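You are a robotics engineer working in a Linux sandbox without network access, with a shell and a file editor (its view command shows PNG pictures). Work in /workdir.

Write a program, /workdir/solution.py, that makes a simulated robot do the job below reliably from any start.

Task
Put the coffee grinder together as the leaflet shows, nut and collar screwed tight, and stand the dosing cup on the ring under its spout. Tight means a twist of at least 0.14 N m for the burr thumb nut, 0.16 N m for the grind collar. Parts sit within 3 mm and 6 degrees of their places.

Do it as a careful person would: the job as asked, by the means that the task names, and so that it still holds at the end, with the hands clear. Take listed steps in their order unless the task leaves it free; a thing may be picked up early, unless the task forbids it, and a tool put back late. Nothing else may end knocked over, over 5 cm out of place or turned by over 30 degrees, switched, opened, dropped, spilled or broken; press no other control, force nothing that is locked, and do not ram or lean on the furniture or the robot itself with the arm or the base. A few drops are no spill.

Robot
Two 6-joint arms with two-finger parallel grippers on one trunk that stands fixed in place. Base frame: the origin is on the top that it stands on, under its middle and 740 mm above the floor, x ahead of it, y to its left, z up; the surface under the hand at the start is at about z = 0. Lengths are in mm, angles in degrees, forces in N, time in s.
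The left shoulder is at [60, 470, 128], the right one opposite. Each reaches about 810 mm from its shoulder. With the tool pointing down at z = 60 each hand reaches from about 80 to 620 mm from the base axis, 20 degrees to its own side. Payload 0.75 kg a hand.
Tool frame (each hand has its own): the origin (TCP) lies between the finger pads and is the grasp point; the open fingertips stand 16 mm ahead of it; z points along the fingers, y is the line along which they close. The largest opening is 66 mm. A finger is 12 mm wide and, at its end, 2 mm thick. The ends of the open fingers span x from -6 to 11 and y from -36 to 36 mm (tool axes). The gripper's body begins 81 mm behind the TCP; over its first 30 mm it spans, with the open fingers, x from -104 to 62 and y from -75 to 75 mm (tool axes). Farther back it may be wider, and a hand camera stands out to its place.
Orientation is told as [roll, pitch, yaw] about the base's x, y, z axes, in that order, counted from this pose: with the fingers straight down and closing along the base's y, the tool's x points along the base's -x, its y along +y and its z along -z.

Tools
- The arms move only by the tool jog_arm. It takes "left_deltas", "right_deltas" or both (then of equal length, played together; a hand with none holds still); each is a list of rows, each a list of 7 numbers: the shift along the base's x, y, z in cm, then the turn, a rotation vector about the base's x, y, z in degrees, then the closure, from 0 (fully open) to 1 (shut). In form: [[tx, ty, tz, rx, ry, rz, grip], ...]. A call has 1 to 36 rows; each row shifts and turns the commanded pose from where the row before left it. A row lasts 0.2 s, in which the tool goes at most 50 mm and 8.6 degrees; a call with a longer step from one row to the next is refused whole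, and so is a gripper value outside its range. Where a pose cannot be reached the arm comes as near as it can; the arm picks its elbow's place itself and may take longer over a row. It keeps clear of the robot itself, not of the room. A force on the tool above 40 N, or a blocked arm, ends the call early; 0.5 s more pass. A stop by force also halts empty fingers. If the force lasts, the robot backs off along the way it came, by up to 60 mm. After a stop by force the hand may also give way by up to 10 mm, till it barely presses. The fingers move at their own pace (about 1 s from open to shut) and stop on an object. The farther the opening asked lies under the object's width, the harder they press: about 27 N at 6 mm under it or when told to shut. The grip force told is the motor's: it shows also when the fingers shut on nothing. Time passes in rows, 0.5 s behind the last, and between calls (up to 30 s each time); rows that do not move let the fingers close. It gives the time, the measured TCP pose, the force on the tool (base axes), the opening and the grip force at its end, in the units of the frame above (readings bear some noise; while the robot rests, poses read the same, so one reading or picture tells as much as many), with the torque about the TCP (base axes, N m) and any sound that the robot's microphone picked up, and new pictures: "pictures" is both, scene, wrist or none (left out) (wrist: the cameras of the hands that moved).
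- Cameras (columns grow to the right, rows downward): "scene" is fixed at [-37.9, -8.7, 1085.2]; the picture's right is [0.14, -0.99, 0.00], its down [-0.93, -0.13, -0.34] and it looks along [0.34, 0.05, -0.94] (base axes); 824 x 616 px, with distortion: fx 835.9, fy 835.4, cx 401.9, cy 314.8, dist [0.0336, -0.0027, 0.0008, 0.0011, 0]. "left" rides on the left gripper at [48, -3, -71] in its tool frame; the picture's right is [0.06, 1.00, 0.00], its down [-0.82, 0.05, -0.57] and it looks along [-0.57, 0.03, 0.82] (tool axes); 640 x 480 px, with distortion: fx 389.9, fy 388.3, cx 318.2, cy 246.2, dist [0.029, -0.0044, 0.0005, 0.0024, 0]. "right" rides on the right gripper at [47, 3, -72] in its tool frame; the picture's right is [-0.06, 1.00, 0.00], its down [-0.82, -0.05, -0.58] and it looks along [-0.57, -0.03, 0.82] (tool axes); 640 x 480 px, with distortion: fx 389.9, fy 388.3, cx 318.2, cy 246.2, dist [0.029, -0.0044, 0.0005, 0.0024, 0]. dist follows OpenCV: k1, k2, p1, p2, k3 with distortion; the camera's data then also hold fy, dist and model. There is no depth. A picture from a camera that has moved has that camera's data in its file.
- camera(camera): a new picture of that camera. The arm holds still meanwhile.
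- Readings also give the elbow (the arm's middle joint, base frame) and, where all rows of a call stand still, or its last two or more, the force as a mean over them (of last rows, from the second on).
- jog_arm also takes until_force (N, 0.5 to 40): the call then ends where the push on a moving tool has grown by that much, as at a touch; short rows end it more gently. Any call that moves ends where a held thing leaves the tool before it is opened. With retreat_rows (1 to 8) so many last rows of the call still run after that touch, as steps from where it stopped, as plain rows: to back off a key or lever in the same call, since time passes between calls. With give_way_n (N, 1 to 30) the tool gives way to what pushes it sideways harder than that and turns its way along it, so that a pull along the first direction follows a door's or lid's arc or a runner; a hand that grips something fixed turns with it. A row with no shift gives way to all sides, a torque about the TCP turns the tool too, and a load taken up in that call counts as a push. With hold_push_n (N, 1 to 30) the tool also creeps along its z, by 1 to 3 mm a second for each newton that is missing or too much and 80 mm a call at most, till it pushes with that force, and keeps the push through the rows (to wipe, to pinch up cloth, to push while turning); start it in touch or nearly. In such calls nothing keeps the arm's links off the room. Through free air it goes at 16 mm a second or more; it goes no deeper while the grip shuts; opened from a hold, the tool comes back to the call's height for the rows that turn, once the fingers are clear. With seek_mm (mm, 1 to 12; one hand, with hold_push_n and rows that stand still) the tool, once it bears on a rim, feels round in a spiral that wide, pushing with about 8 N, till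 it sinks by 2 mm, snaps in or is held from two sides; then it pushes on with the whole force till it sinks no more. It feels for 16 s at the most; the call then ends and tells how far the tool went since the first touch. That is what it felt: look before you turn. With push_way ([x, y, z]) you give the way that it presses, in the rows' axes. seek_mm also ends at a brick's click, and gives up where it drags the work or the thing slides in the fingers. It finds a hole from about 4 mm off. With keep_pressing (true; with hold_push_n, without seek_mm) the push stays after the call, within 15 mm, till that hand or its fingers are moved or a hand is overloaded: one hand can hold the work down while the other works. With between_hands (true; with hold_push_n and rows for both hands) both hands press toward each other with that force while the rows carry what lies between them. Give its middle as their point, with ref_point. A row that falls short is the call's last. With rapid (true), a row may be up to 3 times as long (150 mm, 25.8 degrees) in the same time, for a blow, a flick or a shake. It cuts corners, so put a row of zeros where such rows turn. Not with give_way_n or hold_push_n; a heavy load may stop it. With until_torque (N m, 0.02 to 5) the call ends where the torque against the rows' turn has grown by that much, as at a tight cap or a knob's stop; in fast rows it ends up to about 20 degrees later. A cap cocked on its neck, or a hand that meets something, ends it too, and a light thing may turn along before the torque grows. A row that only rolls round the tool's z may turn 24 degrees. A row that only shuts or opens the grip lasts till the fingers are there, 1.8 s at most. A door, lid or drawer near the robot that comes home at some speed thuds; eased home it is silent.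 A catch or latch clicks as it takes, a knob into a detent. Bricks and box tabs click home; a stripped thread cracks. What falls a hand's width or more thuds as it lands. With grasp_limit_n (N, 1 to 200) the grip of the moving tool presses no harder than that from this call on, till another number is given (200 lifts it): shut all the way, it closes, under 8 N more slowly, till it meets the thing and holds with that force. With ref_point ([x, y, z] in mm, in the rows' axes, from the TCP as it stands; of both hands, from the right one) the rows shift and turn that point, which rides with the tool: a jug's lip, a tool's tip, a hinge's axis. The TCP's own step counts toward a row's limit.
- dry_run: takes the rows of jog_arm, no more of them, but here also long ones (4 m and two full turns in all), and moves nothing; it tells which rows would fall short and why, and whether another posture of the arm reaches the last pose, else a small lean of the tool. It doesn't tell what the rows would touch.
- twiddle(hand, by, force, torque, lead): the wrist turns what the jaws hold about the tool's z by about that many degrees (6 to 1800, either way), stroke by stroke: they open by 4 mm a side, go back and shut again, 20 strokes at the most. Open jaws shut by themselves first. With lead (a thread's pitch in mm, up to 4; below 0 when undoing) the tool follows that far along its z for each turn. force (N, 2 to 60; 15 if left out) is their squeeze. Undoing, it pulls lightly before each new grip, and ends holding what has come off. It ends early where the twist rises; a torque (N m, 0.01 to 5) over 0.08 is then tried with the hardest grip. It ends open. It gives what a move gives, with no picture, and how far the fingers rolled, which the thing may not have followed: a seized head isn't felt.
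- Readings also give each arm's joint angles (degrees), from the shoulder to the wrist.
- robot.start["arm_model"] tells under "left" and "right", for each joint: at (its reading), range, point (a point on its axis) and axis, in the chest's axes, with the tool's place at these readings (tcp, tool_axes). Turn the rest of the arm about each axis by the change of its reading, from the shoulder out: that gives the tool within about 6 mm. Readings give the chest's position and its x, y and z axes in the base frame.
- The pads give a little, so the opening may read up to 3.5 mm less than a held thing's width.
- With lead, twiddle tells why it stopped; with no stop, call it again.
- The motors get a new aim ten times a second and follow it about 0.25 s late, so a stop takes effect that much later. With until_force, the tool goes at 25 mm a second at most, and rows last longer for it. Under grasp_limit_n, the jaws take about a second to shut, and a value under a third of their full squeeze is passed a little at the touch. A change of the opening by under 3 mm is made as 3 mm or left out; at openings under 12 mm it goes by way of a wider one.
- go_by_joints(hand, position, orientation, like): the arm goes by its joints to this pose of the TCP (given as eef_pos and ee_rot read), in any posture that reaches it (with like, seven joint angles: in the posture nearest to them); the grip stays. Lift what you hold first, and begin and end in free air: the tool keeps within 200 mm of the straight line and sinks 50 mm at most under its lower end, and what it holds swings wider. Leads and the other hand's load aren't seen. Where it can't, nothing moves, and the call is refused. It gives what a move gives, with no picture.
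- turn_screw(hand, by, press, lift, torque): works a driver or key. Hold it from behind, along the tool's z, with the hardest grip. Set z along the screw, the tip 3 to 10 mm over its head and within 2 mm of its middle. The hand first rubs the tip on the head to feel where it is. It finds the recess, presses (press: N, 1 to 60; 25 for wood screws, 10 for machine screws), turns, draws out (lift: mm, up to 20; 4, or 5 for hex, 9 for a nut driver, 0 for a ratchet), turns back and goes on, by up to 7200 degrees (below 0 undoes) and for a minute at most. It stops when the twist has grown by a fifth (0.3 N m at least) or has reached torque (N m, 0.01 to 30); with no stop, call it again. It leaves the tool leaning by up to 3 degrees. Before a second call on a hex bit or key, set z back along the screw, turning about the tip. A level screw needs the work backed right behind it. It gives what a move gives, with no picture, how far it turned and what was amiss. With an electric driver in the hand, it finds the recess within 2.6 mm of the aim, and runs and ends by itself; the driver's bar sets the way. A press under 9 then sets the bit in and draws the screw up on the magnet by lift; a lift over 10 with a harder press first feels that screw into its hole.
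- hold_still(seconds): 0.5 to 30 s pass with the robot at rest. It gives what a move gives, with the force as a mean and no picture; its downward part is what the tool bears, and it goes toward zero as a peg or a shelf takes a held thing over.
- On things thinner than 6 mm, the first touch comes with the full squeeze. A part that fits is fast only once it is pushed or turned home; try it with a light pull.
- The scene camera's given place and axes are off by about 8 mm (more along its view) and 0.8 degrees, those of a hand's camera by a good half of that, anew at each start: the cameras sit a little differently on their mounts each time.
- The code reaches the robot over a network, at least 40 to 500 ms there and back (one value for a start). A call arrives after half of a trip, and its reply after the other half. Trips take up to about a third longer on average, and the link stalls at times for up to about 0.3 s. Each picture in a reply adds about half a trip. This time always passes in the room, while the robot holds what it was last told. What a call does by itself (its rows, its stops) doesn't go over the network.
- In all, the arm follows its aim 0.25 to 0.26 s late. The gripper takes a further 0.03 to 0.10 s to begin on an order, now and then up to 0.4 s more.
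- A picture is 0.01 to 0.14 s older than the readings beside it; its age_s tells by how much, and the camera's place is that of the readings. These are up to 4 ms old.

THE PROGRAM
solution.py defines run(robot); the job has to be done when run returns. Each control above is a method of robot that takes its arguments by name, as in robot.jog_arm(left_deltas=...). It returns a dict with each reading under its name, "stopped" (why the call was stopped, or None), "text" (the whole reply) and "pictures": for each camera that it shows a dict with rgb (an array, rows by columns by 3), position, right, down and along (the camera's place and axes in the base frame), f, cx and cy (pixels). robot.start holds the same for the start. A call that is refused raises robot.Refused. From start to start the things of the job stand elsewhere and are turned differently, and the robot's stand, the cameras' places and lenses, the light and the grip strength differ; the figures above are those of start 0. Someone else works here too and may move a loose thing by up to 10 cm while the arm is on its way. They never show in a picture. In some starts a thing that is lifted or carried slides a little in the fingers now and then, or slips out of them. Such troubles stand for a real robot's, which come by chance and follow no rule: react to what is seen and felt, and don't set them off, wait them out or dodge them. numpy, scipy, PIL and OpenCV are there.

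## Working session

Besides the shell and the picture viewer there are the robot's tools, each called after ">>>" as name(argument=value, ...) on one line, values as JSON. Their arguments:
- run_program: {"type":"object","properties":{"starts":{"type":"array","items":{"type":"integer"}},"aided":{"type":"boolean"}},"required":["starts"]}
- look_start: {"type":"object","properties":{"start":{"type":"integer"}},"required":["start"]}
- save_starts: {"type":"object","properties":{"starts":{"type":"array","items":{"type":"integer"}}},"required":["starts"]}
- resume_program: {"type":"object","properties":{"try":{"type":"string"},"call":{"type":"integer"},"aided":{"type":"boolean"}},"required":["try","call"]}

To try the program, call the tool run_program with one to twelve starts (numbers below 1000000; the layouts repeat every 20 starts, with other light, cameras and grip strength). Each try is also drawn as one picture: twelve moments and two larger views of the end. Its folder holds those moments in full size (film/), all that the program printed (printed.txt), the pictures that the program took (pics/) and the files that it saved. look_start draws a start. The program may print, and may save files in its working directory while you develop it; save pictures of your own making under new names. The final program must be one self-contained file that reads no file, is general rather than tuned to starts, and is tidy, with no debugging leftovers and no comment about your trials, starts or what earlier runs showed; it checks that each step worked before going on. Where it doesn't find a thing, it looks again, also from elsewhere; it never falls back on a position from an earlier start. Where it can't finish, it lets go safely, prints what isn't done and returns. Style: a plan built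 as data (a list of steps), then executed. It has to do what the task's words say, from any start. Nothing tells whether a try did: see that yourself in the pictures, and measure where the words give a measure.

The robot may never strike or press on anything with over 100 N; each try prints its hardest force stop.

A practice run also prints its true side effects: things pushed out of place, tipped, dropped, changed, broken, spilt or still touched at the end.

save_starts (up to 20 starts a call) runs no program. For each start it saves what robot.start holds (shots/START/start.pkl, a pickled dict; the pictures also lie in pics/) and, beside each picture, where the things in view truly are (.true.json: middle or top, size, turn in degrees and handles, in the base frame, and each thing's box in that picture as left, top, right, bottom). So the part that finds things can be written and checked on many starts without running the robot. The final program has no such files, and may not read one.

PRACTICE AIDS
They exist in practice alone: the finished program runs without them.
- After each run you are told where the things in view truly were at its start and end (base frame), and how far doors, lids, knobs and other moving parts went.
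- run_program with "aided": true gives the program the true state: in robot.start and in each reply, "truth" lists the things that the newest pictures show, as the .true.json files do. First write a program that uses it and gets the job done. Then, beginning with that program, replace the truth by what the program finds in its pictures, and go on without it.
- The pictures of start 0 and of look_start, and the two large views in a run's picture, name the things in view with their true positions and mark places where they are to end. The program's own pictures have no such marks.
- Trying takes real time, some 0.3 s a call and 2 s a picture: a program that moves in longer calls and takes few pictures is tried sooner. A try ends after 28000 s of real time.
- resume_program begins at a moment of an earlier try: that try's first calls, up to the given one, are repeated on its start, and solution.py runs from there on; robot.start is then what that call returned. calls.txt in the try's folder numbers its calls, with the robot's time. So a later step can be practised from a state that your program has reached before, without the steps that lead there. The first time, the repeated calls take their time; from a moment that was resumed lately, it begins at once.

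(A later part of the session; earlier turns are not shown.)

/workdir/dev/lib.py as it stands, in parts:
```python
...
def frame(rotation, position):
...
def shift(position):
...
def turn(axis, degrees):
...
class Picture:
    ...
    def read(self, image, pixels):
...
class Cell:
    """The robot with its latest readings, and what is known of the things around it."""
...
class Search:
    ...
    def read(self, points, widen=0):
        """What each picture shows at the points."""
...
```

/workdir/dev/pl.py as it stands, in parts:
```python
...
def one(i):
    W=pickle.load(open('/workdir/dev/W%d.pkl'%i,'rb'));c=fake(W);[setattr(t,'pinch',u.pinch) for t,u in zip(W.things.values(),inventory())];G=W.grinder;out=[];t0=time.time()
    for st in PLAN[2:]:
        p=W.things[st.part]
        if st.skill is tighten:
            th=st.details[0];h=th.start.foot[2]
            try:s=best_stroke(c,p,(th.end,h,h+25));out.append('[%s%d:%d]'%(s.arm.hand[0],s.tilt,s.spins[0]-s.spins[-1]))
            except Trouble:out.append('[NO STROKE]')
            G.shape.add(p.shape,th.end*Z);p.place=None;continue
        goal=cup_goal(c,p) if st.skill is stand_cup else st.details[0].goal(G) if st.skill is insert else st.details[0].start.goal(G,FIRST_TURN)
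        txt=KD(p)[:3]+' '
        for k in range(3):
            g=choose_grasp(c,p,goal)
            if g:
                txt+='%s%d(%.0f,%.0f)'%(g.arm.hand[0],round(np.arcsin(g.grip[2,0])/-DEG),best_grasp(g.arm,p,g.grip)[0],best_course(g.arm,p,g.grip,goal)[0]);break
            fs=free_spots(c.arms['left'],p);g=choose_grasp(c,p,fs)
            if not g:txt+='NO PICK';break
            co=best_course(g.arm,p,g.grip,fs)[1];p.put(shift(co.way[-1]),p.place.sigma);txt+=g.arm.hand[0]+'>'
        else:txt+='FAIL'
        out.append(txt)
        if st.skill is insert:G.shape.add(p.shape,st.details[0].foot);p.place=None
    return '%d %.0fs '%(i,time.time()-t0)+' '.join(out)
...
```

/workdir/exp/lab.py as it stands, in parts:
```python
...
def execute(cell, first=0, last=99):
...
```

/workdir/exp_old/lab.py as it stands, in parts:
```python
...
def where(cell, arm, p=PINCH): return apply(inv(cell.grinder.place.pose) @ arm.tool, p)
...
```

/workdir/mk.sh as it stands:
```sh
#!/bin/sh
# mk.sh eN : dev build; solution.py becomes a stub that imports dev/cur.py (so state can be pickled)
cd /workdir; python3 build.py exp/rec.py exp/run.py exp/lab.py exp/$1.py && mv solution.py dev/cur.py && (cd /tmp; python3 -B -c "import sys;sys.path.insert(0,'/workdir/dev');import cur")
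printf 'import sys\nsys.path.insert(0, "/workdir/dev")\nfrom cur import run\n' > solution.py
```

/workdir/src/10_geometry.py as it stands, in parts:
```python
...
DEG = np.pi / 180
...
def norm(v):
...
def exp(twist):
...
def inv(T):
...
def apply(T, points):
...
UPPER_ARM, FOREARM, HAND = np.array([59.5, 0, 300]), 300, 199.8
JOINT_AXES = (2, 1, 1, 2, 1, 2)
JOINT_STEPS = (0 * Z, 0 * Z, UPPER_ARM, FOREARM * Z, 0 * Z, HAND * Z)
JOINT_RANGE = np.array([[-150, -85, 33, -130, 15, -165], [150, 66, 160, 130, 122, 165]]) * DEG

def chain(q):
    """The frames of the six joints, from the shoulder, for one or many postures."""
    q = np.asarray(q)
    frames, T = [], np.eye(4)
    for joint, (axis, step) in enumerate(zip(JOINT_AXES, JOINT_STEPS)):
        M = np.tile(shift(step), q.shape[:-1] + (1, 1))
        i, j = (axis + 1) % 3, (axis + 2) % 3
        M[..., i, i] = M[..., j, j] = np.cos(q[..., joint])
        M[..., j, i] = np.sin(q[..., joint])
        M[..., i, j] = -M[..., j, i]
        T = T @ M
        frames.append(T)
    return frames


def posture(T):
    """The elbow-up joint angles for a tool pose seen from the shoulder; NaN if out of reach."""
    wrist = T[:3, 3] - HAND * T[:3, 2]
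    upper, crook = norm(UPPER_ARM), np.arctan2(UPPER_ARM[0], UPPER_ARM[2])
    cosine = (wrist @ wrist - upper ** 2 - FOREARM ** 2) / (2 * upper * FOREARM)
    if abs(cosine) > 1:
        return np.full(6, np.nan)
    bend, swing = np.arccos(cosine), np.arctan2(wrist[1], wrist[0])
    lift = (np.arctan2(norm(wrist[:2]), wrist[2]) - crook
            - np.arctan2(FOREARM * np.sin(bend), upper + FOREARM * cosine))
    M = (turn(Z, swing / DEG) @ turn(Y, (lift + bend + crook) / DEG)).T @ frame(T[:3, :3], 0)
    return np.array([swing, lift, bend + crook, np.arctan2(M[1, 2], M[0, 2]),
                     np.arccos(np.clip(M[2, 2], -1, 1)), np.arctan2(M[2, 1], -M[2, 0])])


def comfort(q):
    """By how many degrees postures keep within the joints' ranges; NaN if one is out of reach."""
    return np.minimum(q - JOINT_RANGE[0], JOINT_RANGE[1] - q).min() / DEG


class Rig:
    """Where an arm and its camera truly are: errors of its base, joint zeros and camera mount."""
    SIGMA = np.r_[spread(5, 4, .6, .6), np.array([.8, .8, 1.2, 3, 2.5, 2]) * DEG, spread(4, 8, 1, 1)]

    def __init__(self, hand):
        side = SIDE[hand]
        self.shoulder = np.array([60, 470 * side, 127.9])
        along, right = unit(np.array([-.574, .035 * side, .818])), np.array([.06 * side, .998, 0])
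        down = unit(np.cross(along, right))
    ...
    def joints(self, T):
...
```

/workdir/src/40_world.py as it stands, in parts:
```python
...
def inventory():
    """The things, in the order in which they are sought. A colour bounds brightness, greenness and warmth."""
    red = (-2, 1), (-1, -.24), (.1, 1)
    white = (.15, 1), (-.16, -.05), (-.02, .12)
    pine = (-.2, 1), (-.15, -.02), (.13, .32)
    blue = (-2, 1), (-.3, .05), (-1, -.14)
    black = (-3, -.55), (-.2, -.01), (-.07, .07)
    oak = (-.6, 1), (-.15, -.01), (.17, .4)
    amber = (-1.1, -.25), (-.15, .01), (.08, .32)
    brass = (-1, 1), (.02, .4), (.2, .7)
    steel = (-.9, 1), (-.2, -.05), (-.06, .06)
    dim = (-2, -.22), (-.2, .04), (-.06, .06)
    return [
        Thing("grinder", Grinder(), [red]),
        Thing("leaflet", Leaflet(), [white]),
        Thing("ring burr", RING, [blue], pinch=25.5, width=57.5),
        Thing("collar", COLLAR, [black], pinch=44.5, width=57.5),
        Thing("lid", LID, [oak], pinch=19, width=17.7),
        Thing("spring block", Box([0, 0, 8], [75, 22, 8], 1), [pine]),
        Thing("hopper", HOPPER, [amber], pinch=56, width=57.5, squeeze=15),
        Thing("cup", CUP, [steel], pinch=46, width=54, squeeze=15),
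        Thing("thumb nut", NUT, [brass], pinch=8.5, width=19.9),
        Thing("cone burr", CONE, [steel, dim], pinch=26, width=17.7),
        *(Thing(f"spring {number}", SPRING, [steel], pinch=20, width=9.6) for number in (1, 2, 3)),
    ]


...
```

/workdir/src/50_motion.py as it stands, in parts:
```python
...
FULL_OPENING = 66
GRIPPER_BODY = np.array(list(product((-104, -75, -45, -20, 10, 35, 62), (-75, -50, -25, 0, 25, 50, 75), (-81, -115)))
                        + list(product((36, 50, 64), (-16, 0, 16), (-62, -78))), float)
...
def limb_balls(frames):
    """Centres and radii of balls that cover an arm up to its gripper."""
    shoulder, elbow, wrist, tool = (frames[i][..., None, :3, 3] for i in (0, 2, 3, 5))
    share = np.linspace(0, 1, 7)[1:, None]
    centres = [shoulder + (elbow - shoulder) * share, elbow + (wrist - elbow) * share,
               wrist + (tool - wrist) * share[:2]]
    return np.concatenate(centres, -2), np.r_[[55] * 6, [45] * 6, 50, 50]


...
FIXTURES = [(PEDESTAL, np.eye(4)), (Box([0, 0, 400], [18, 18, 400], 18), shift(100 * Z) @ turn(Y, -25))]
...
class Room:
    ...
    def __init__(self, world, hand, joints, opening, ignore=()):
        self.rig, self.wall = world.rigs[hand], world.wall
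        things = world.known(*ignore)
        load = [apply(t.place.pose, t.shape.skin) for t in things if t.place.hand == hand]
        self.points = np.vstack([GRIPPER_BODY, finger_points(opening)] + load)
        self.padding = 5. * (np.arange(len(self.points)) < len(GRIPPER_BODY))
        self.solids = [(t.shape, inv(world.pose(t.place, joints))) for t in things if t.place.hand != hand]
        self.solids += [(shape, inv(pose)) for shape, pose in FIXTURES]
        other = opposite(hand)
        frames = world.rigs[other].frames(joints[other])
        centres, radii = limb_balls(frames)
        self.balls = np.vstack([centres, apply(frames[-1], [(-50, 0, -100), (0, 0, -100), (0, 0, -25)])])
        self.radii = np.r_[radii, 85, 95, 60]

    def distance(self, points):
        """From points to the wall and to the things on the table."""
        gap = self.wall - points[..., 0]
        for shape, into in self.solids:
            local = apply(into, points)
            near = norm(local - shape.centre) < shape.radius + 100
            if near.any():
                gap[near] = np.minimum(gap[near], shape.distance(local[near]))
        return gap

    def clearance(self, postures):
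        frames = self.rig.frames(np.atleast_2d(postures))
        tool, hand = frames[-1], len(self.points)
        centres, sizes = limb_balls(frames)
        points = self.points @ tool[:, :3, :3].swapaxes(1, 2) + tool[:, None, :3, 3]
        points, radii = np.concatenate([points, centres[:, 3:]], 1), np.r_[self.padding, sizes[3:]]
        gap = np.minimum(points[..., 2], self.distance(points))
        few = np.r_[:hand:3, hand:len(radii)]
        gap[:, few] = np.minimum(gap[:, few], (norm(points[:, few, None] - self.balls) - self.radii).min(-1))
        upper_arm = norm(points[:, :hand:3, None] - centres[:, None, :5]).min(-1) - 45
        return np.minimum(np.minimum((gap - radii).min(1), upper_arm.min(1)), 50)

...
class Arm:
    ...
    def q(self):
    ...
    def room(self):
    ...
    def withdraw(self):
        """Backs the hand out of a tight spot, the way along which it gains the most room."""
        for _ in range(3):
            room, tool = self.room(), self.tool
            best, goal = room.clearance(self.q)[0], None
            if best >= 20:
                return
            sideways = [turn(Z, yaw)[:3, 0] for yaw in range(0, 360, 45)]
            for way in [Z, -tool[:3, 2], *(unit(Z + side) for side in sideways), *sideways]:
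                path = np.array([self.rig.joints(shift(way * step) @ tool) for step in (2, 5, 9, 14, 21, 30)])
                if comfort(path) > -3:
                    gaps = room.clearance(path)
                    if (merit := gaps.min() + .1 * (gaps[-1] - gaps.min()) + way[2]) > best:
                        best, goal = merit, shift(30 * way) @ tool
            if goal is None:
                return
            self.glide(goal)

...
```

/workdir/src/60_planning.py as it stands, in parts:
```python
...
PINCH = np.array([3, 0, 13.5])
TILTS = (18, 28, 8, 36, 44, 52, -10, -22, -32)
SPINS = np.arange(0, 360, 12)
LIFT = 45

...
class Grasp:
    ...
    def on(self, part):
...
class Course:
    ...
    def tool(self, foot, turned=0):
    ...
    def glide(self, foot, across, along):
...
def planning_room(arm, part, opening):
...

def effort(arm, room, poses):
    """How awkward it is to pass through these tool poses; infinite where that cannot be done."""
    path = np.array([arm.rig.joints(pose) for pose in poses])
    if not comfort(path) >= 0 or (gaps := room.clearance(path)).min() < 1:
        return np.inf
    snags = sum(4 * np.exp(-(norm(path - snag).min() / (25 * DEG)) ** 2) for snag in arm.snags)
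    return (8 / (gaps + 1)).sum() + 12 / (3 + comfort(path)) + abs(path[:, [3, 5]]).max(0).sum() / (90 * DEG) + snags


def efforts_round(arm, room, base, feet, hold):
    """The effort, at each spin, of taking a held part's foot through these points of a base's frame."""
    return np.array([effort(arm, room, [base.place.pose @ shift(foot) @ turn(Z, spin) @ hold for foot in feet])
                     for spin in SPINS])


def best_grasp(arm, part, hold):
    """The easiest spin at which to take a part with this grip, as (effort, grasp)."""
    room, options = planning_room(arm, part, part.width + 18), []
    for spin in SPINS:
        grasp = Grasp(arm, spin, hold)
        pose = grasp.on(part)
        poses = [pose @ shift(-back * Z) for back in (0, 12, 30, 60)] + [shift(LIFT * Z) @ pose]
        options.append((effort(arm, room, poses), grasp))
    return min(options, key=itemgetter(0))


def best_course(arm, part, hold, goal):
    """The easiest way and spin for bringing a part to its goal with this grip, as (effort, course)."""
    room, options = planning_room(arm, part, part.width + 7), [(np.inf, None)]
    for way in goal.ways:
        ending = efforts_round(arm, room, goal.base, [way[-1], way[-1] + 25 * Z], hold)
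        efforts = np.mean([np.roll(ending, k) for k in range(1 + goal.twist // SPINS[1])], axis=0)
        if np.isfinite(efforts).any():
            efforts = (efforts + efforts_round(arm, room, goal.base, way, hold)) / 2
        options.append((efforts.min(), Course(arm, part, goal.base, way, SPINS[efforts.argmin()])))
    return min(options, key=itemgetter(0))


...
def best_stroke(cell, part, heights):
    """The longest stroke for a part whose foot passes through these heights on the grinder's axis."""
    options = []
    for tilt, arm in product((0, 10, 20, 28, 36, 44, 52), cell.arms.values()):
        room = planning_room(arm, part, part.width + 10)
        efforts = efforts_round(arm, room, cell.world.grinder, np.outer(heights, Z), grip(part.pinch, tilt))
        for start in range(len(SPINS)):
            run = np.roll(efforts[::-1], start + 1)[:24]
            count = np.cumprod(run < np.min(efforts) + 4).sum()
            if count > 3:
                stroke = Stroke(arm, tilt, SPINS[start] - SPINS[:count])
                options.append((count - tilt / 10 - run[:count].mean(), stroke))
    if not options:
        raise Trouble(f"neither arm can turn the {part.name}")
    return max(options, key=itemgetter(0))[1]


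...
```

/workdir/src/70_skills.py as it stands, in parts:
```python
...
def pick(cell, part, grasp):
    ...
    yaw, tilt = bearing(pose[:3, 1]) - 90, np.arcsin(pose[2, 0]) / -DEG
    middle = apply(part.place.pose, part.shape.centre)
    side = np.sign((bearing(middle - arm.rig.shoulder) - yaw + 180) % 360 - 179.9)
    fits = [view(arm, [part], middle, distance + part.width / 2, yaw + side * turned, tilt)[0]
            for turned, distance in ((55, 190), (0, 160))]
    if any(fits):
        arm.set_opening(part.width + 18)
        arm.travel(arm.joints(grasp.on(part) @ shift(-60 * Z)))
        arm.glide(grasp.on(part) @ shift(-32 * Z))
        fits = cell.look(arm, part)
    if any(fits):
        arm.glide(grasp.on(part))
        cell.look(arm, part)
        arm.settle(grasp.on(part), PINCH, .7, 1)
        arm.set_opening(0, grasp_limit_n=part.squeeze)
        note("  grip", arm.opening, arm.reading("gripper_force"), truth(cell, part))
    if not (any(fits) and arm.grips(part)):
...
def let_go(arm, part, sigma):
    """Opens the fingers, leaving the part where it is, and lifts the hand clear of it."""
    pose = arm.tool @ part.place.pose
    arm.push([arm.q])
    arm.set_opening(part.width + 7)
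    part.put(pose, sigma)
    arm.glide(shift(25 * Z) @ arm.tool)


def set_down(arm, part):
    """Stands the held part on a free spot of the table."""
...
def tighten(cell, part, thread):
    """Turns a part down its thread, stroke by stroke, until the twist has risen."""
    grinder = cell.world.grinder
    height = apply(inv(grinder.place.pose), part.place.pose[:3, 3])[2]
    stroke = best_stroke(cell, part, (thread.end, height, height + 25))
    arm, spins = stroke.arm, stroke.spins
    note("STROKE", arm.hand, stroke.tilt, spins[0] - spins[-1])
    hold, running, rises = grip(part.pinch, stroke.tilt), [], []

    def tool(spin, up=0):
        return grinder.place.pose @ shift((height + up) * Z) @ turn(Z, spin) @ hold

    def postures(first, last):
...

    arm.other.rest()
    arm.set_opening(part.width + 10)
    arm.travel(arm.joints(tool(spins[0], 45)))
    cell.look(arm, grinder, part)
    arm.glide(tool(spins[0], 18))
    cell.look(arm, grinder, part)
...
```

View /workdir/pics/a.png

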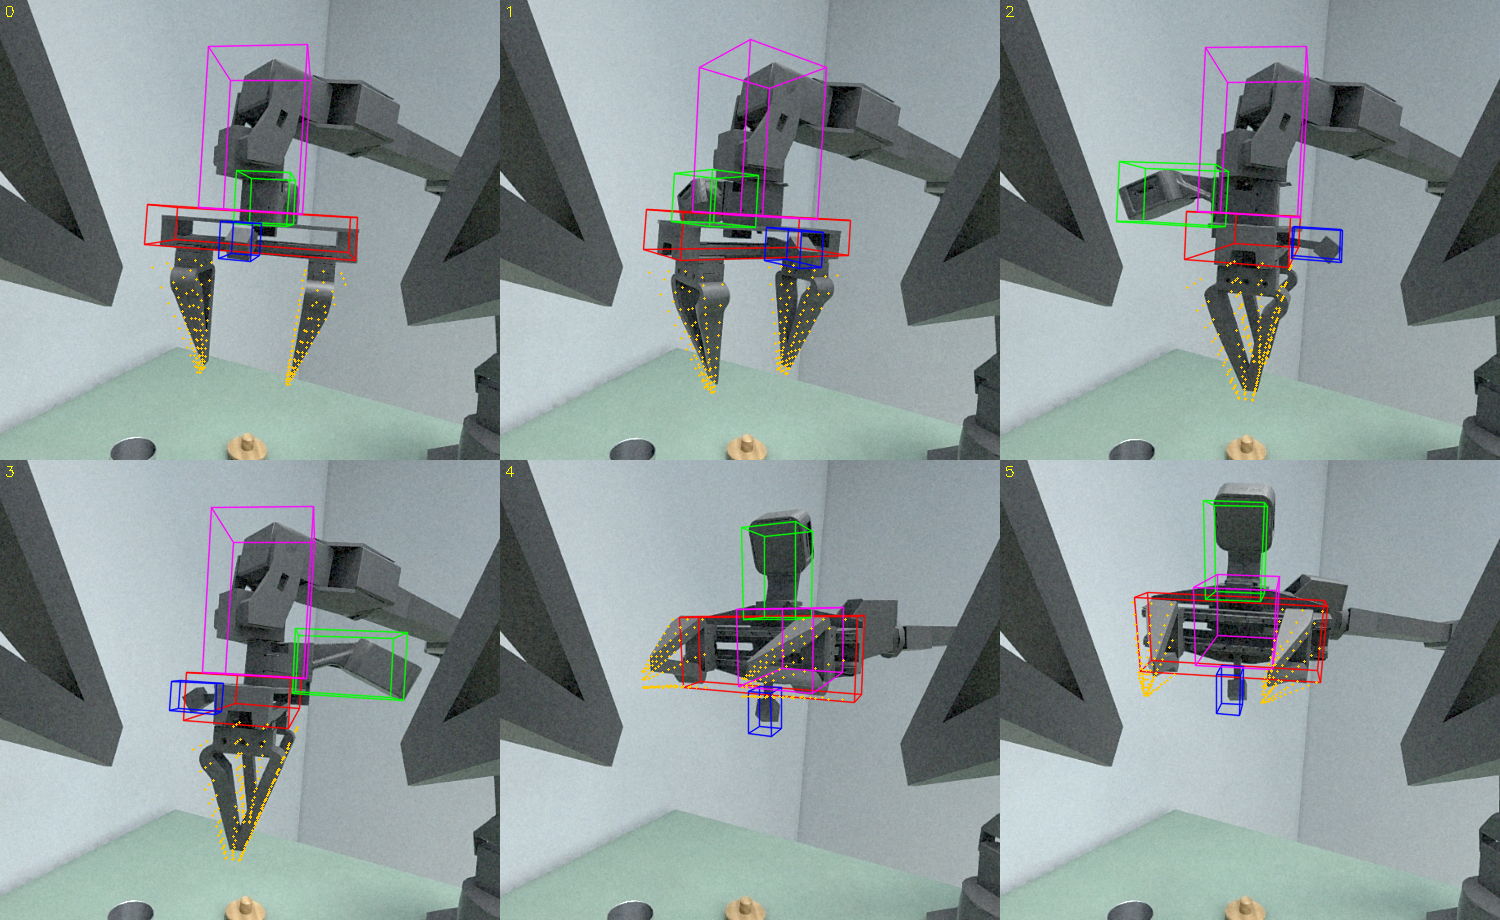

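```bash
cd /workdir && python3 - <<'EOF'
def sub(path, old, new, count=1):
    s=open(path).read(); assert s.count(old)>=1, (path, old); open(path,'w').write(s.replace(old,new,count))
p='src/50_motion.py'
s=open(p).read()
a=s.index("GRIPPER_BODY = "); b=s.index("CUBE = ")
s=s[:a]+'''GRIPPER_BODY = np.array([*product((-32, -2, 28), (-75, -50, -25, 0, 25, 50, 75), (-81, -108)),
                         *product((-106, -80, -55), (-23, 0, 23), (-99, -145)),
                         *product((42, 62), (-10, 10), (-72, -102))], float)
'''+s[b:]
open(p,'w').write(s)
sub(p,"np.r_[[55] * 6, [45] * 6, 50, 50]","np.r_[[55] * 6, [45] * 8]")
p='src/60_planning.py'
sub(p,"TILTS = (18, 28, 8, 36, 44, 52, -10, -22, -32)\nSPINS = np.arange(0, 360, 12)\nLIFT = 45","TILTS = (18, 28, 8, 36, 44, 52, 62, 70, -10, -22, -32)\nSPINS = np.arange(0, 360, 8)\nLIFT, BACK = 45, 32")
sub(p,'''def efforts_round(arm, room, base, feet, hold):
    """The effort, at each spin, of taking a held part's foot through these points of a base's frame."""
    return np.array([effort(arm, room, [base.place.pose @ shift(foot) @ turn(Z, spin) @ hold for foot in feet])
                     for spin in SPINS])
''','''def efforts_round(arm, room, base, feet, hold):
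    """The effort, at each spin, of taking a part's foot through points of a base's frame and backing off."""
    efforts = []
    for spin in SPINS:
        poses = [base.place.pose @ shift(foot) @ turn(Z, spin) @ hold for foot in feet]
        efforts.append(effort(arm, room, poses + [poses[-1] @ shift(-back * Z) for back in (12, BACK)]))
    return np.array(efforts)
''')
sub(p,"[way[-1], way[-1] + 25 * Z], hold)\n","way[-1:], hold)\n")
sub(p,"[:24]","[:36]")
sub(p,"count - tilt / 10 - run","count - tilt / 7 - run")
sub(p,"if count > 3:","if count > 4:")
p='src/70_skills.py'
sub(p,"    arm.glide(shift(25 * Z) @ arm.tool)\n\n\ndef set_down","    arm.glide(arm.tool @ shift(-BACK * Z))\n\n\ndef set_down")
sub(p,"and lifts the hand clear of it","and backs the hand off")
sub(p,"grasp.on(part) @ shift(-32 * Z)","grasp.on(part) @ shift(-BACK * Z)")
sub(p,"(thread.end, height, height + 25))","(thread.end, height))")
sub(p,'''    def tool(spin, up=0):
        return grinder.place.pose @ shift((height + up) * Z) @ turn(Z, spin) @ hold
''','''    def tool(spin, back=0):
        return grinder.place.pose @ shift(height * Z) @ turn(Z, spin) @ hold @ shift(-back * Z)
''')
sub(p,"tool(spins[0], 45)","tool(spins[0], 55)")
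sub(p,"tool(spins[0], 18)","tool(spins[0], 25)")
sub(p,"            arm.glide(shift(25 * Z) @ arm.tool)\n","            arm.glide(arm.tool @ shift(-BACK * Z))\n")
sub('src/40_world.py',"pinch=46, width=54","pinch=42, width=54")
sub('dev/pl.py',"(th.end,h,h+25)","(th.end,h)")
EOF
python3 build.py; cd dev; OMP_NUM_THREADS=1 python3 pl.py; python3 bf.py
```

```text
20 26s spr l18(2,6) spr l18(2,4) spr l28(2,6) con r18(2,4) nut r18(4,2) [r0:280] rin l18(4,3) col r18(1,2) [r0:280] hop r18(2,1) lid r18(2,2) cup r28(2,4)
21 27s spr l18(2,4) spr l18(3,4) spr l18(3,4) con l18(2,5) nut l18(4,2) [l10:176] rin l18(4,2) col r28(1,2) [l10:160] hop r28(2,1) lid r28(3,2) cup r28(3,3)
22 36s spr l18(2,5) spr r18(3,5) spr l18(2,5) con l18(2,4) nut l8(4,3) [l20:168] rin l18(2,2) col r18(2,3) [l20:152] hop r18(1,2) lid r28(4,2) cup r28(3,4)
23 35s spr r18(3,4) spr r18(4,4) spr l18(2,4) con r28(2,5) nut r18(5,2) [r0:280] rin l28(3,2) col r18(1,2) [r0:280] hop r18(1,1) lid r18(2,2) cup r28(3,4)
24 31s spr l8(2,4) spr l8(2,4) spr l18(2,4) con r18(2,5) nut l18(5,2) [l0:280] rin l18(3,3) col r18(1,2) [l0:280] hop r18(2,2) lid r18(2,4) cup l28(3,3)
25 27s spr l18(2,5) spr l18(3,4) spr l18(2,5) con l18(3,4) nut l18(4,2) [l0:280] rin l18(2,2) col r36(3,3) [l0:280] hop r28(1,2) lid r36(3,2) cup r28(3,4)
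26 23s spr l36(3,7) spr l18(2,5) spr l28(2,5) con l28(4,5) nut r28(4,3) [r0:280] rin l28(3,3) col r18(1,2) [r10:176] hop r18(3,1) lid r18(2,2) cup l36(2,3)
27 31s spr l8(3,4) spr l8(2,3) spr l8(2,4) con l18(3,4) nut l18(4,2) [l0:280] rin l8(2,2) col l28(1,2) [l0:280] hop r44(3,1) lid r44(4,2) cup r28(1,4)
28 35s spr l8(2,4) spr l18(2,4) spr l18(2,5) con l18(4,4) nut l18(5,2) [l0:280] rin l8(2,2) col l44(2,3) [l0:280] hop r44(3,1) lid l28(2,2) cup r28(1,5)
29 35s spr l18(2,4) spr l8(2,4) spr l18(2,4) con l18(2,5) nut l18(3,2) [r0:280] rin l18(2,2) col r18(1,2) [r0:280] hop r18(3,1) lid r18(2,2) cup r28(3,4)
30 24s spr l-32(12,6) spr r36(3,6) spr l18(2,5) con l18(2,4) nut l18(4,3) [l20:144] rin l18(2,2) col r44(3,4) [l28:152] hop l36(1,1) lid l36(3,2) cup r28(2,3)
31 30s spr l18(3,4) spr l18(2,4) spr l18(3,4) con l18(2,5) nut l18(5,2) [l0:280] rin l18(2,2) col l44(2,3) [l0:280] hop r44(3,1) lid l18(3,2) cup l28(2,4)
32 34s spr l18(2,5) spr l18(2,4) spr l18(2,5) con l18(3,4) nut l18(4,2) [l0:280] rin l18(2,2) col r18(1,3) [l0:280] hop l18(3,1) lid l18(2,2) cup r28(2,4)
33 20s spr l28(3,5) spr l44(4,9) spr l36(3,6) con l36(3,6) nut r44(6,3) [r44:112] rin r36(2,3) col r44(3,3) [r44:112] hop r36(3,2) lid r44(4,2) cup r62(4,9)
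34 24s spr r44(3,6) spr l>r18(2,6) spr r28(2,6) con l52(4,6) nut r18(3,3) [r36:144] rin l52(4,3) col r28(2,3) [r28:128] hop r28(2,1) lid r28(2,2) cup l52(3,5)
35 34s spr l44(4,6) spr r28(2,5) spr l52(4,9) con r28(2,5) nut r8(4,2) [r0:280] rin r28(2,3) col r18(2,2) [r0:280] hop r18(1,1) lid r18(3,2) cup r28(3,4)
36 24s spr l28(2,5) spr l18(2,4) spr l8(4,4) con l18(2,5) nut l18(3,2) [l0:280] rin l18(2,2) col r52(3,3) [l0:280] hop r44(3,1) lid r44(3,2) cup r28(2,3)
37 21s spr l28(3,5) spr r18(2,4) spr l36(4,7) con l28(3,5) nut l36(6,3) [r36:120] rin l28(3,3) col r36(3,3) [r44:128] hop r28(2,2) lid r36(3,2) cup r28(1,3)
38 30s spr l18(2,4) spr l18(2,4) spr l18(2,4) con l18(3,5) nut l18(3,2) [l0:280] rin l18(3,2) col r28(1,2) [l0:280] hop r18(1,1) lid r18(2,2) cup l28(2,4)
39 34s spr l8(2,4) spr l18(4,4) spr l18(4,5) con l18(3,4) nut l18(4,2) [l0:280] rin l18(2,2) col l36(3,2) [l0:280] hop r36(3,1) lid r36(3,3) cup l28(2,4)
[[  0.87  -0.02   0.5  565.59]
 [  0.02   1.     0.01 364.01]
 [ -0.5   -0.     0.87   3.25]
 [  0.     0.     0.     1.  ]]
left [[12.1, -5.0, 36.0, 252.0], [10.3, 7.0, 40.0, 256.0], [8.2, -1.0, 40.0, 252.0], [7.1, 3.0, 36.0, 256.0], [5.4, 10.0, 40.0, 260.0], [4.1, 1.0, 44.0, 252.0]] [[10.3, 7.0, 40.0, 256.0], [7.1, 3.0, 36.0, 256.0], [5.4, 10.0, 40.0, 260.0], [4.1, 1.0, 44.0, 252.0], [3.6, 7.0, 44.0, 256.0], [3.3, 7.0, -32.0, 80.0], [2.6, 9.0, 36.0, 260.0], [0.8, 5.0, 32.0, 260.0]]
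right [[-4.9, -7.0, 60.0, 88.0], [-7.5, -2.0, 56.0, 84.0], [-8.0, 0.0, 60.0, 84.0], [-11.6, 2.0, 56.0, 80.0], [-11.9, 3.0, 60.0, 80.0], [-12.9, 1.0, 52.0, 80.0]] [[-8.0, 0.0, 60.0, 84.0], [-11.6, 2.0, 56.0, 80.0], [-11.9, 3.0, 60.0, 80.0], [-12.9, 1.0, 52.0, 80.0], [-14.9, 3.0, 64.0, 80.0], [-14.9, 0.0, 64.0, 84.0], [-15.3, 6.0, 60.0, 76.0], [-15.9, 0.0, 48.0, 76.0]]
left 30 [[-28.9, -6.0, 72.0, 196.0], [-29.4, -8.0, 68.0, 196.0], [-30.1, -2.0, 76.0, 200.0]] [[-33.7, 2.0, 76.0, 204.0], [-34.1, 3.0, 64.0, 204.0], [-34.4, 0.0, 68.0, 200.0], [-35.7, 3.0, 60.0, 204.0], [-36.2, 3.0, 68.0, 204.0], [-36.5, 3.0, 72.0, 204.0]]
left 38 [[-27.8, -5.0, 72.0, 196.0], [-28.6, 0.0, 64.0, 200.0], [-29.2, 0.0, 68.0, 200.0]] [[-28.6, 0.0, 64.0, 200.0], [-29.2, 0.0, 68.0, 200.0], [-31.3, 0.0, 72.0, 200.0], [-32.5, 4.0, 68.0, 204.0], [-32.6, 4.0, 72.0, 204.0], [-33.3, 4.0, 40.0, 240.0]]
left 46 [[-27.3, -5.0, 76.0, 196.0], [-27.4, -8.0, 68.0, 196.0], [-27.8, -5.0, 72.0, 196.0]] [[-28.6, 1.0, 64.0, 200.0], [-29.1, 1.0, 68.0, 200.0], [-29.6, 1.0, 72.0, 200.0], [-30.1, 0.0, 76.0, 200.0], [-32.4, 5.0, 72.0, 204.0], [-32.4, 4.0, 76.0, 204.0]]
right 30 [[8.7, -7.0, 68.0, 32.0], [7.3, 1.0, 68.0, 28.0], [6.2, 1.0, 64.0, 28.0]] [[7.3, 1.0, 68.0, 28.0], [6.2, 1.0, 64.0, 28.0], [5.1, 4.0, 72.0, 24.0], [5.1, 0.0, 72.0, 28.0], [4.8, 2.0, 60.0, 28.0], [3.9, 5.0, 68.0, 24.0]]
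right 38 [[8.8, -6.0, 72.0, 32.0], [8.7, -7.0, 68.0, 32.0], [7.9, 0.0, 72.0, 28.0]] [[7.9, 0.0, 72.0, 28.0], [7.3, 1.0, 68.0, 28.0], [6.2, 2.0, 64.0, 28.0], [5.9, 4.0, 76.0, 24.0], [5.2, 5.0, 72.0, 24.0], [4.8, 2.0, 60.0, 28.0]]
right 46 [[9.0, -6.0, 76.0, 32.0], [8.8, -6.0, 72.0, 32.0], [8.7, -7.0, 68.0, 32.0]] [[8.1, 0.0, 76.0, 28.0], [7.9, 1.0, 72.0, 28.0], [7.3, 2.0, 68.0, 28.0], [6.2, 3.0, 64.0, 28.0], [5.9, 5.0, 76.0, 24.0], [5.2, 6.0, 72.0, 24.0]]
```

```bash
cd /workdir && python3 - <<'EOF'
def sub(path, old, new, count=1):
    s=open(path).read(); assert s.count(old)>=1, (path, old); open(path,'w').write(s.replace(old,new,count))
def between(path,a,b,new):
    s=open(path).read(); i=s.index(a); j=s.index(b,i); open(path,'w').write(s[:i]+new+s[j:])
p='src/10_geometry.py'
between(p,"def posture(T):","class Rig:",'''def posture(T):
    """The elbow-up joint angles for one or many tool poses seen from the shoulder; NaN if out of reach."""
    x, y, z = np.moveaxis(T[..., :3, 3] - HAND * T[..., :3, 2], -1, 0)
    upper, crook = norm(UPPER_ARM), np.arctan2(UPPER_ARM[0], UPPER_ARM[2])
    cosine = (x * x + y * y + z * z - upper ** 2 - FOREARM ** 2) / (2 * upper * FOREARM)
    bend = np.arccos(np.where(abs(cosine) <= 1, cosine, np.nan))
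    lift = np.arctan2(np.hypot(x, y), z) - crook - np.arctan2(FOREARM * np.sin(bend), upper + FOREARM * cosine)
    arm = [np.arctan2(y, x), lift, bend + crook]
    M = chain(np.stack(arm, -1))[-1].swapaxes(-1, -2) @ T
    wrist = [np.arctan2(M[..., 1, 2], M[..., 0, 2]), np.arccos(np.clip(M[..., 2, 2], -1, 1)),
             np.arctan2(M[..., 2, 1], -M[..., 2, 0])]
    return np.stack(arm + wrist, -1)


def comfort(q):
    """By how many degrees a posture keeps within the joints' ranges; NaN if it is out of reach."""
    return np.minimum(q - JOINT_RANGE[0], JOINT_RANGE[1] - q).min(-1) / DEG


''')
sub(p,'"""The frames of the six joints, from','"""The frames of the joints, from')
sub(p,"enumerate(zip(JOINT_AXES, JOINT_STEPS))","enumerate(zip(JOINT_AXES[:q.shape[-1]], JOINT_STEPS))")
sub(p,"-85, 33,","-85, 30,")
p='src/50_motion.py'
sub(p,'''        for shape, into in self.solids:
            local = apply(into, points)
            near = norm(local - shape.centre) < shape.radius + 100
            if near.any():
                gap[near] = np.minimum(gap[near], shape.distance(local[near]))
''','''        squares = (points * points).sum(-1)
        for shape, pose in self.solids:
            centre = apply(pose, shape.centre)
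            near = squares - 2 * points @ centre + centre @ centre < (shape.radius + 90) ** 2
            if near.any():
                gap[near] = np.minimum(gap[near], shape.distance(apply(inv(pose), points[near])))
''')
sub(p,'''        self.solids = [(t.shape, inv(world.pose(t.place, joints))) for t in things if t.place.hand != hand]
        self.solids += [(shape, inv(pose)) for shape, pose in FIXTURES]
''','''        self.solids = FIXTURES + [(t.shape, world.pose(t.place, joints)) for t in things if t.place.hand != hand]
''')
sub(p,'''        few = np.r_[:hand:3, hand:len(radii)]
''','''        few = np.r_[:len(GRIPPER_BODY):2, len(GRIPPER_BODY):hand:11, hand:len(radii)]
''')
sub(p,"points[:, :hand:3, None]","points[:, few[few < hand], None]")
sub(p,'''                path = np.array([self.rig.joints(shift(way * step) @ tool) for step in (2, 5, 9, 14, 21, 30)])
                if comfort(path) > -3:''','''                path = self.rig.joints(np.array([shift(way * step) @ tool for step in (2, 5, 9, 14, 21, 30)]))
                if comfort(path).min() > -5:''')
p='src/60_planning.py'
sub(p,"SPINS = np.arange(0, 360, 8)\n","SPINS = np.arange(0, 360, 4)\nSPUN = np.array([turn(Z, spin) for spin in SPINS])\n")
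between(p,"def effort(","def best_course(",'''def effort(arm, room, poses):
    """How awkward it is at each spin to pass through these tool poses; infinite where it cannot be done."""
    paths, efforts = arm.rig.joints(np.stack(poses, 1)), np.full(len(SPINS), np.inf)
    reached = comfort(paths).min(1) >= 0
    paths = paths[reached]
    gaps = room.clearance(paths.reshape(-1, 6)).reshape(paths.shape[:2])
    cost = ((8 / (abs(gaps) + 1)).sum(1) + 12 / (3 + comfort(paths).min(1))
            + abs(paths[..., [3, 5]]).max(1).sum(1) / (90 * DEG)
            + sum(4 * np.exp(-(norm(paths - snag).min(1) / (25 * DEG)) ** 2) for snag in arm.snags))
    efforts[reached] = np.where(gaps.min(1) >= 1, cost, np.inf)
    return efforts


def efforts_round(arm, room, base, feet, hold):
    """The efforts of taking a part's foot through points of a base's frame, and of backing off."""
    poses = [base.place.pose @ shift(foot) @ SPUN @ hold for foot in feet]
    return effort(arm, room, poses + [poses[-1] @ shift(-back * Z) for back in (12, BACK)])


def best_grasp(arm, part, hold):
    """The easiest spin at which to take a part with this grip, as (effort, grasp)."""
    poses = part.place.pose @ SPUN @ hold
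    efforts = effort(arm, planning_room(arm, part, part.width + 18),
                     [poses @ shift(-back * Z) for back in (0, 12, BACK, 60)] + [shift(LIFT * Z) @ poses])
    return efforts.min(), Grasp(arm, SPINS[efforts.argmin()], hold)


''')
sub(p,"[:36]","[:71]")
sub(p,"if count > 4:","if count > 8:")
sub(p,"SPINS[start] - SPINS[:count])","SPINS[start] - SPINS[:count:2])")
sub(p,"count - tilt / 7 - run","count / 2 - tilt / 7 - run")
EOF
python3 build.py; cd dev; OMP_NUM_THREADS=1 python3 pl.py 20 21 30 33 34 35 37 26
```

```text
20 24s spr l18(2,6) spr l18(2,4) spr l18(2,7) con r18(2,4) nut r18(4,2) [r0:280] rin l18(4,2) col r18(1,2) [r0:280] hop r18(2,1) lid r18(2,2) cup r28(2,4)
21 25s spr l18(2,4) spr l18(3,4) spr l18(2,4) con l18(2,5) nut l18(4,2) [l10:184] rin l18(4,2) col r18(1,3) [l10:168] hop r18(1,3) lid r28(3,2) cup r28(3,3)
30 16s spr l36(10,6) spr r36(3,6) spr l18(2,5) con l18(2,4) nut l18(4,3) [l20:152] rin l18(2,2) col r44(3,3) [l20:144] hop l28(2,1) lid l36(3,2) cup r28(2,3)
33 12s spr l28(3,5) spr l44(4,8) spr l36(3,6) con l36(3,5) nut r36(6,3) [r44:112] rin r28(2,3) col r44(3,3) [r44:112] hop r36(3,1) lid r44(4,2) cup r62(4,8)
34 13s spr r44(3,6) spr l>r18(2,6) spr r28(2,6) con l52(4,6) nut r18(3,3) [r28:136] rin l52(4,3) col r28(2,2) [r36:144] hop r28(2,1) lid r28(2,2) cup l52(3,5)
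35 28s spr l36(3,6) spr r28(2,5) spr l52(4,9) con r28(2,5) nut r8(4,2) [r0:280] rin r28(2,3) col r18(1,2) [r0:280] hop r18(1,1) lid r18(3,2) cup r28(3,4)
37 15s spr l18(2,5) spr r18(2,4) spr l36(4,7) con l28(3,5) nut l36(6,3) [r36:120] rin l28(3,3) col r36(3,3) [r44:128] hop r28(2,2) lid r36(3,2) cup r28(1,3)
26 18s spr l28(3,7) spr l18(2,4) spr l28(2,5) con l28(4,5) nut r28(4,2) [r0:280] rin l28(3,3) col r18(1,2) [r0:280] hop r18(3,1) lid r18(2,2) cup l36(2,3)
```

```bash
cd /workdir && cat > exp/all.py <<'EOF'
def go(rec):
    execute(Cell(rec))
EOF
sed -i '1s/^/import os\nos.environ["OMP_NUM_THREADS"] = "1"\n/' exp/rec.py; sed -i 's/^LOG = /cv2.setNumThreads(1)\nLOG = /' exp/rec.py; ./mk.sh all
```

```text
(no output)
```

>>> run_program(starts=[0,1,2,3], aided=true)

```text
start 0: the program ran to its end; ended at 1444 s after 850 calls; force stops 0; side effects: none; picture: runs/029_start0/film.png
truly, at the start (base frame, mm): coffee grinder middle [281.0, -39.0, 85.0], turned -88.0 degrees; burr spring middle [383.0, 88.0, 13.0], turned 110.0 degrees; burr spring middle [274.0, 100.0, 13.0], turned 157.0 degrees; burr spring middle [310.0, 175.0, 13.0], turned 147.0 degrees; cone burr middle [140.0, 113.0, 17.0], turned 33.0 degrees; ring burr middle [229.0, 424.0, 15.0], turned -87.0 degrees; bean hopper middle [499.0, -72.0, 34.0], turned 159.0 degrees; hopper lid middle [399.0, -363.0, 14.0], turned 127.0 degrees; dosing cup middle [483.0, -216.0, 29.0], turned 134.0 degrees; burr thumb nut middle [245.0, 135.0, 8.0], turned -128.0 degrees; grind collar middle [274.0, -246.0, 26.0], turned -84.0 degrees; spring block middle [370.0, 225.0, 8.0], turned -90.0 degrees; grinder leaflet middle [567.0, 273.0, 133.0], turned -100.0 degrees
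truly, at the end (base frame, mm): coffee grinder middle [281.0, -39.0, 85.0], turned -88.0 degrees; bean hopper middle [309.0, -38.0, 211.0], turned 179.0 degrees; hopper lid middle [309.0, -38.0, 252.0], turned 168.0 degrees; dosing cup middle [217.0, -40.0, 39.0], turned 113.0 degrees; grind collar middle [309.0, -38.0, 163.0], turned -56.0 degrees; spring block middle [370.0, 225.0, 8.0], turned -90.0 degrees; grinder leaflet middle [567.0, 273.0, 133.0], turned -100.0 degrees
done

start 1: the program ran to its end; ended at 514 s after 256 calls; force stops 0; side effects: none; picture: runs/029_start1/film.png
truly, at the start (base frame, mm): coffee grinder middle [305.0, -6.0, 85.0], turned -28.0 degrees; burr spring middle [294.0, 322.0, 13.0], turned -25.0 degrees; burr spring middle [272.0, 194.0, 13.0], turned -6.0 degrees; burr spring middle [136.0, 216.0, 13.0], turned 62.0 degrees; cone burr middle [161.0, 25.0, 17.0], turned -107.0 degrees; ring burr middle [52.0, 301.0, 15.0], turned 162.0 degrees; bean hopper middle [313.0, -330.0, 34.0], turned 167.0 degrees; hopper lid middle [258.0, -241.0, 14.0], turned -22.0 degrees; dosing cup middle [130.0, -288.0, 29.0], turned -30.0 degrees; burr thumb nut middle [384.0, 170.0, 8.0], turned 177.0 degrees; grind collar middle [498.0, -146.0, 26.0], turned -133.0 degrees; spring block middle [320.0, 225.0, 8.0], turned -90.0 degrees; grinder leaflet middle [551.0, 272.0, 133.0], turned -86.0 degrees
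truly, at the end (base frame, mm): coffee grinder middle [305.0, -6.0, 85.0], turned -28.0 degrees; burr spring middle [330.0, 40.0, 146.0], turned -84.0 degrees; burr spring middle [295.0, 18.0, 146.0], turned -17.0 degrees; burr spring middle [331.0, -2.0, 146.0], turned 36.0 degrees; cone burr middle [318.0, 18.0, 144.0], turned -127.0 degrees; ring burr middle [52.0, 301.0, 15.0], turned 162.0 degrees; bean hopper middle [313.0, -330.0, 34.0], turned 167.0 degrees; hopper lid middle [258.0, -241.0, 14.0], turned -22.0 degrees; dosing cup middle [130.0, -288.0, 29.0], turned -30.0 degrees; burr thumb nut middle [319.0, 18.0, 176.0], turned 110.0 degrees; grind collar middle [498.0, -146.0, 26.0], turned -133.0 degrees; spring block middle [320.0, 225.0, 8.0], turned -90.0 degrees; grinder leaflet middle [551.0, 272.0, 133.0], turned -86.0 degrees
Not done screw the thumb nut tight the left arm cannot reach that far

start 2: the program ran to its end; ended at 555 s after 309 calls; force stops 0; side effects: none; picture: runs/029_start2/film.png
truly, at the start (base frame, mm): coffee grinder middle [280.0, 3.0, 85.0], turned -84.0 degrees; burr spring middle [400.0, 246.0, 13.0], turned -124.0 degrees; burr spring middle [247.0, 252.0, 13.0], turned -135.0 degrees; burr spring middle [483.0, -44.0, 13.0], turned 105.0 degrees; cone burr middle [382.0, 175.0, 17.0], turned 143.0 degrees; ring burr middle [224.0, 176.0, 15.0], turned 127.0 degrees; bean hopper middle [180.0, -171.0, 34.0], turned 78.0 degrees; hopper lid middle [41.0, -290.0, 14.0], turned -1.0 degrees; dosing cup middle [78.0, -93.0, 29.0], turned -10.0 degrees; burr thumb nut middle [278.0, 465.0, 8.0], turned 140.0 degrees; grind collar middle [284.0, -370.0, 26.0], turned -22.0 degrees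; spring block middle [320.0, 225.0, 8.0], turned -90.0 degrees; grinder leaflet middle [547.0, 327.0, 133.0], turned -91.0 degrees
truly, at the end (base frame, mm): coffee grinder middle [280.0, 2.0, 85.0], turned -84.0 degrees; burr spring middle [298.0, -16.0, 146.0], turned 158.0 degrees; burr spring middle [331.0, 8.0, 146.0], turned -169.0 degrees; burr spring middle [294.0, 25.0, 146.0], turned 152.0 degrees; cone burr middle [308.0, 5.0, 144.0], turned 132.0 degrees; bean hopper middle [180.0, -171.0, 34.0], turned 78.0 degrees; hopper lid middle [41.0, -290.0, 14.0], turned -1.0 degrees; dosing cup middle [78.0, -93.0, 29.0], turned -10.0 degrees; burr thumb nut middle [308.0, 6.0, 176.0], turned 1.0 degrees; grind collar middle [284.0, -370.0, 26.0], turned -22.0 degrees; spring block middle [320.0, 225.0, 8.0], turned -90.0 degrees; grinder leaflet middle [547.0, 327.0, 133.0], turned -91.0 degrees
Not done screw the thumb nut tight the left arm cannot reach that far

start 3: the program ran to its end; ended at 574 s after 286 calls; force stops 0; side effects: none; picture: runs/029_start3/film.png
truly, at the start (base frame, mm): coffee grinder middle [284.0, -73.0, 85.0], turned 89.0 degrees; burr spring middle [201.0, 146.0, 13.0], turned -70.0 degrees; burr spring middle [313.0, 63.0, 13.0], turned -62.0 degrees; burr spring middle [427.0, -77.0, 13.0], turned 118.0 degrees; cone burr middle [346.0, 128.0, 17.0], turned -64.0 degrees; ring burr middle [268.0, 253.0, 15.0], turned 108.0 degrees; bean hopper middle [408.0, -328.0, 34.0], turned -88.0 degrees; hopper lid middle [198.0, -262.0, 14.0], turned -58.0 degrees; dosing cup middle [206.0, 87.0, 29.0], turned -11.0 degrees; burr thumb nut middle [279.0, 102.0, 8.0], turned -136.0 degrees;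 grind collar middle [515.0, -58.0, 26.0], turned -37.0 degrees; spring block middle [420.0, 225.0, 8.0], turned -90.0 degrees; grinder leaflet middle [656.0, 334.0, 133.0], turned -92.0 degrees
truly, at the end (base frame, mm): coffee grinder middle [284.0, -73.0, 85.0], turned 89.0 degrees; burr spring middle [201.0, 146.0, 13.0], turned -70.0 degrees; burr spring middle [313.0, 63.0, 13.0], turned -62.0 degrees; burr spring middle [232.0, -72.0, 146.0], turned 66.0 degrees; cone burr middle [346.0, 128.0, 17.0], turned -64.0 degrees; ring burr middle [268.0, 253.0, 15.0], turned 108.0 degrees; bean hopper middle [408.0, -328.0, 34.0], turned -88.0 degrees; hopper lid middle [198.0, -262.0, 14.0], turned -58.0 degrees; dosing cup middle [206.0, 87.0, 29.0], turned -11.0 degrees; burr thumb nut middle [279.0, 102.0, 8.0], turned -136.0 degrees; grind collar middle [515.0, -58.0, 26.0], turned -37.0 degrees; spring block middle [420.0, 225.0, 8.0], turned -90.0 degrees
Not done put the second spring into its pocket the spring 2 is not where it was
```

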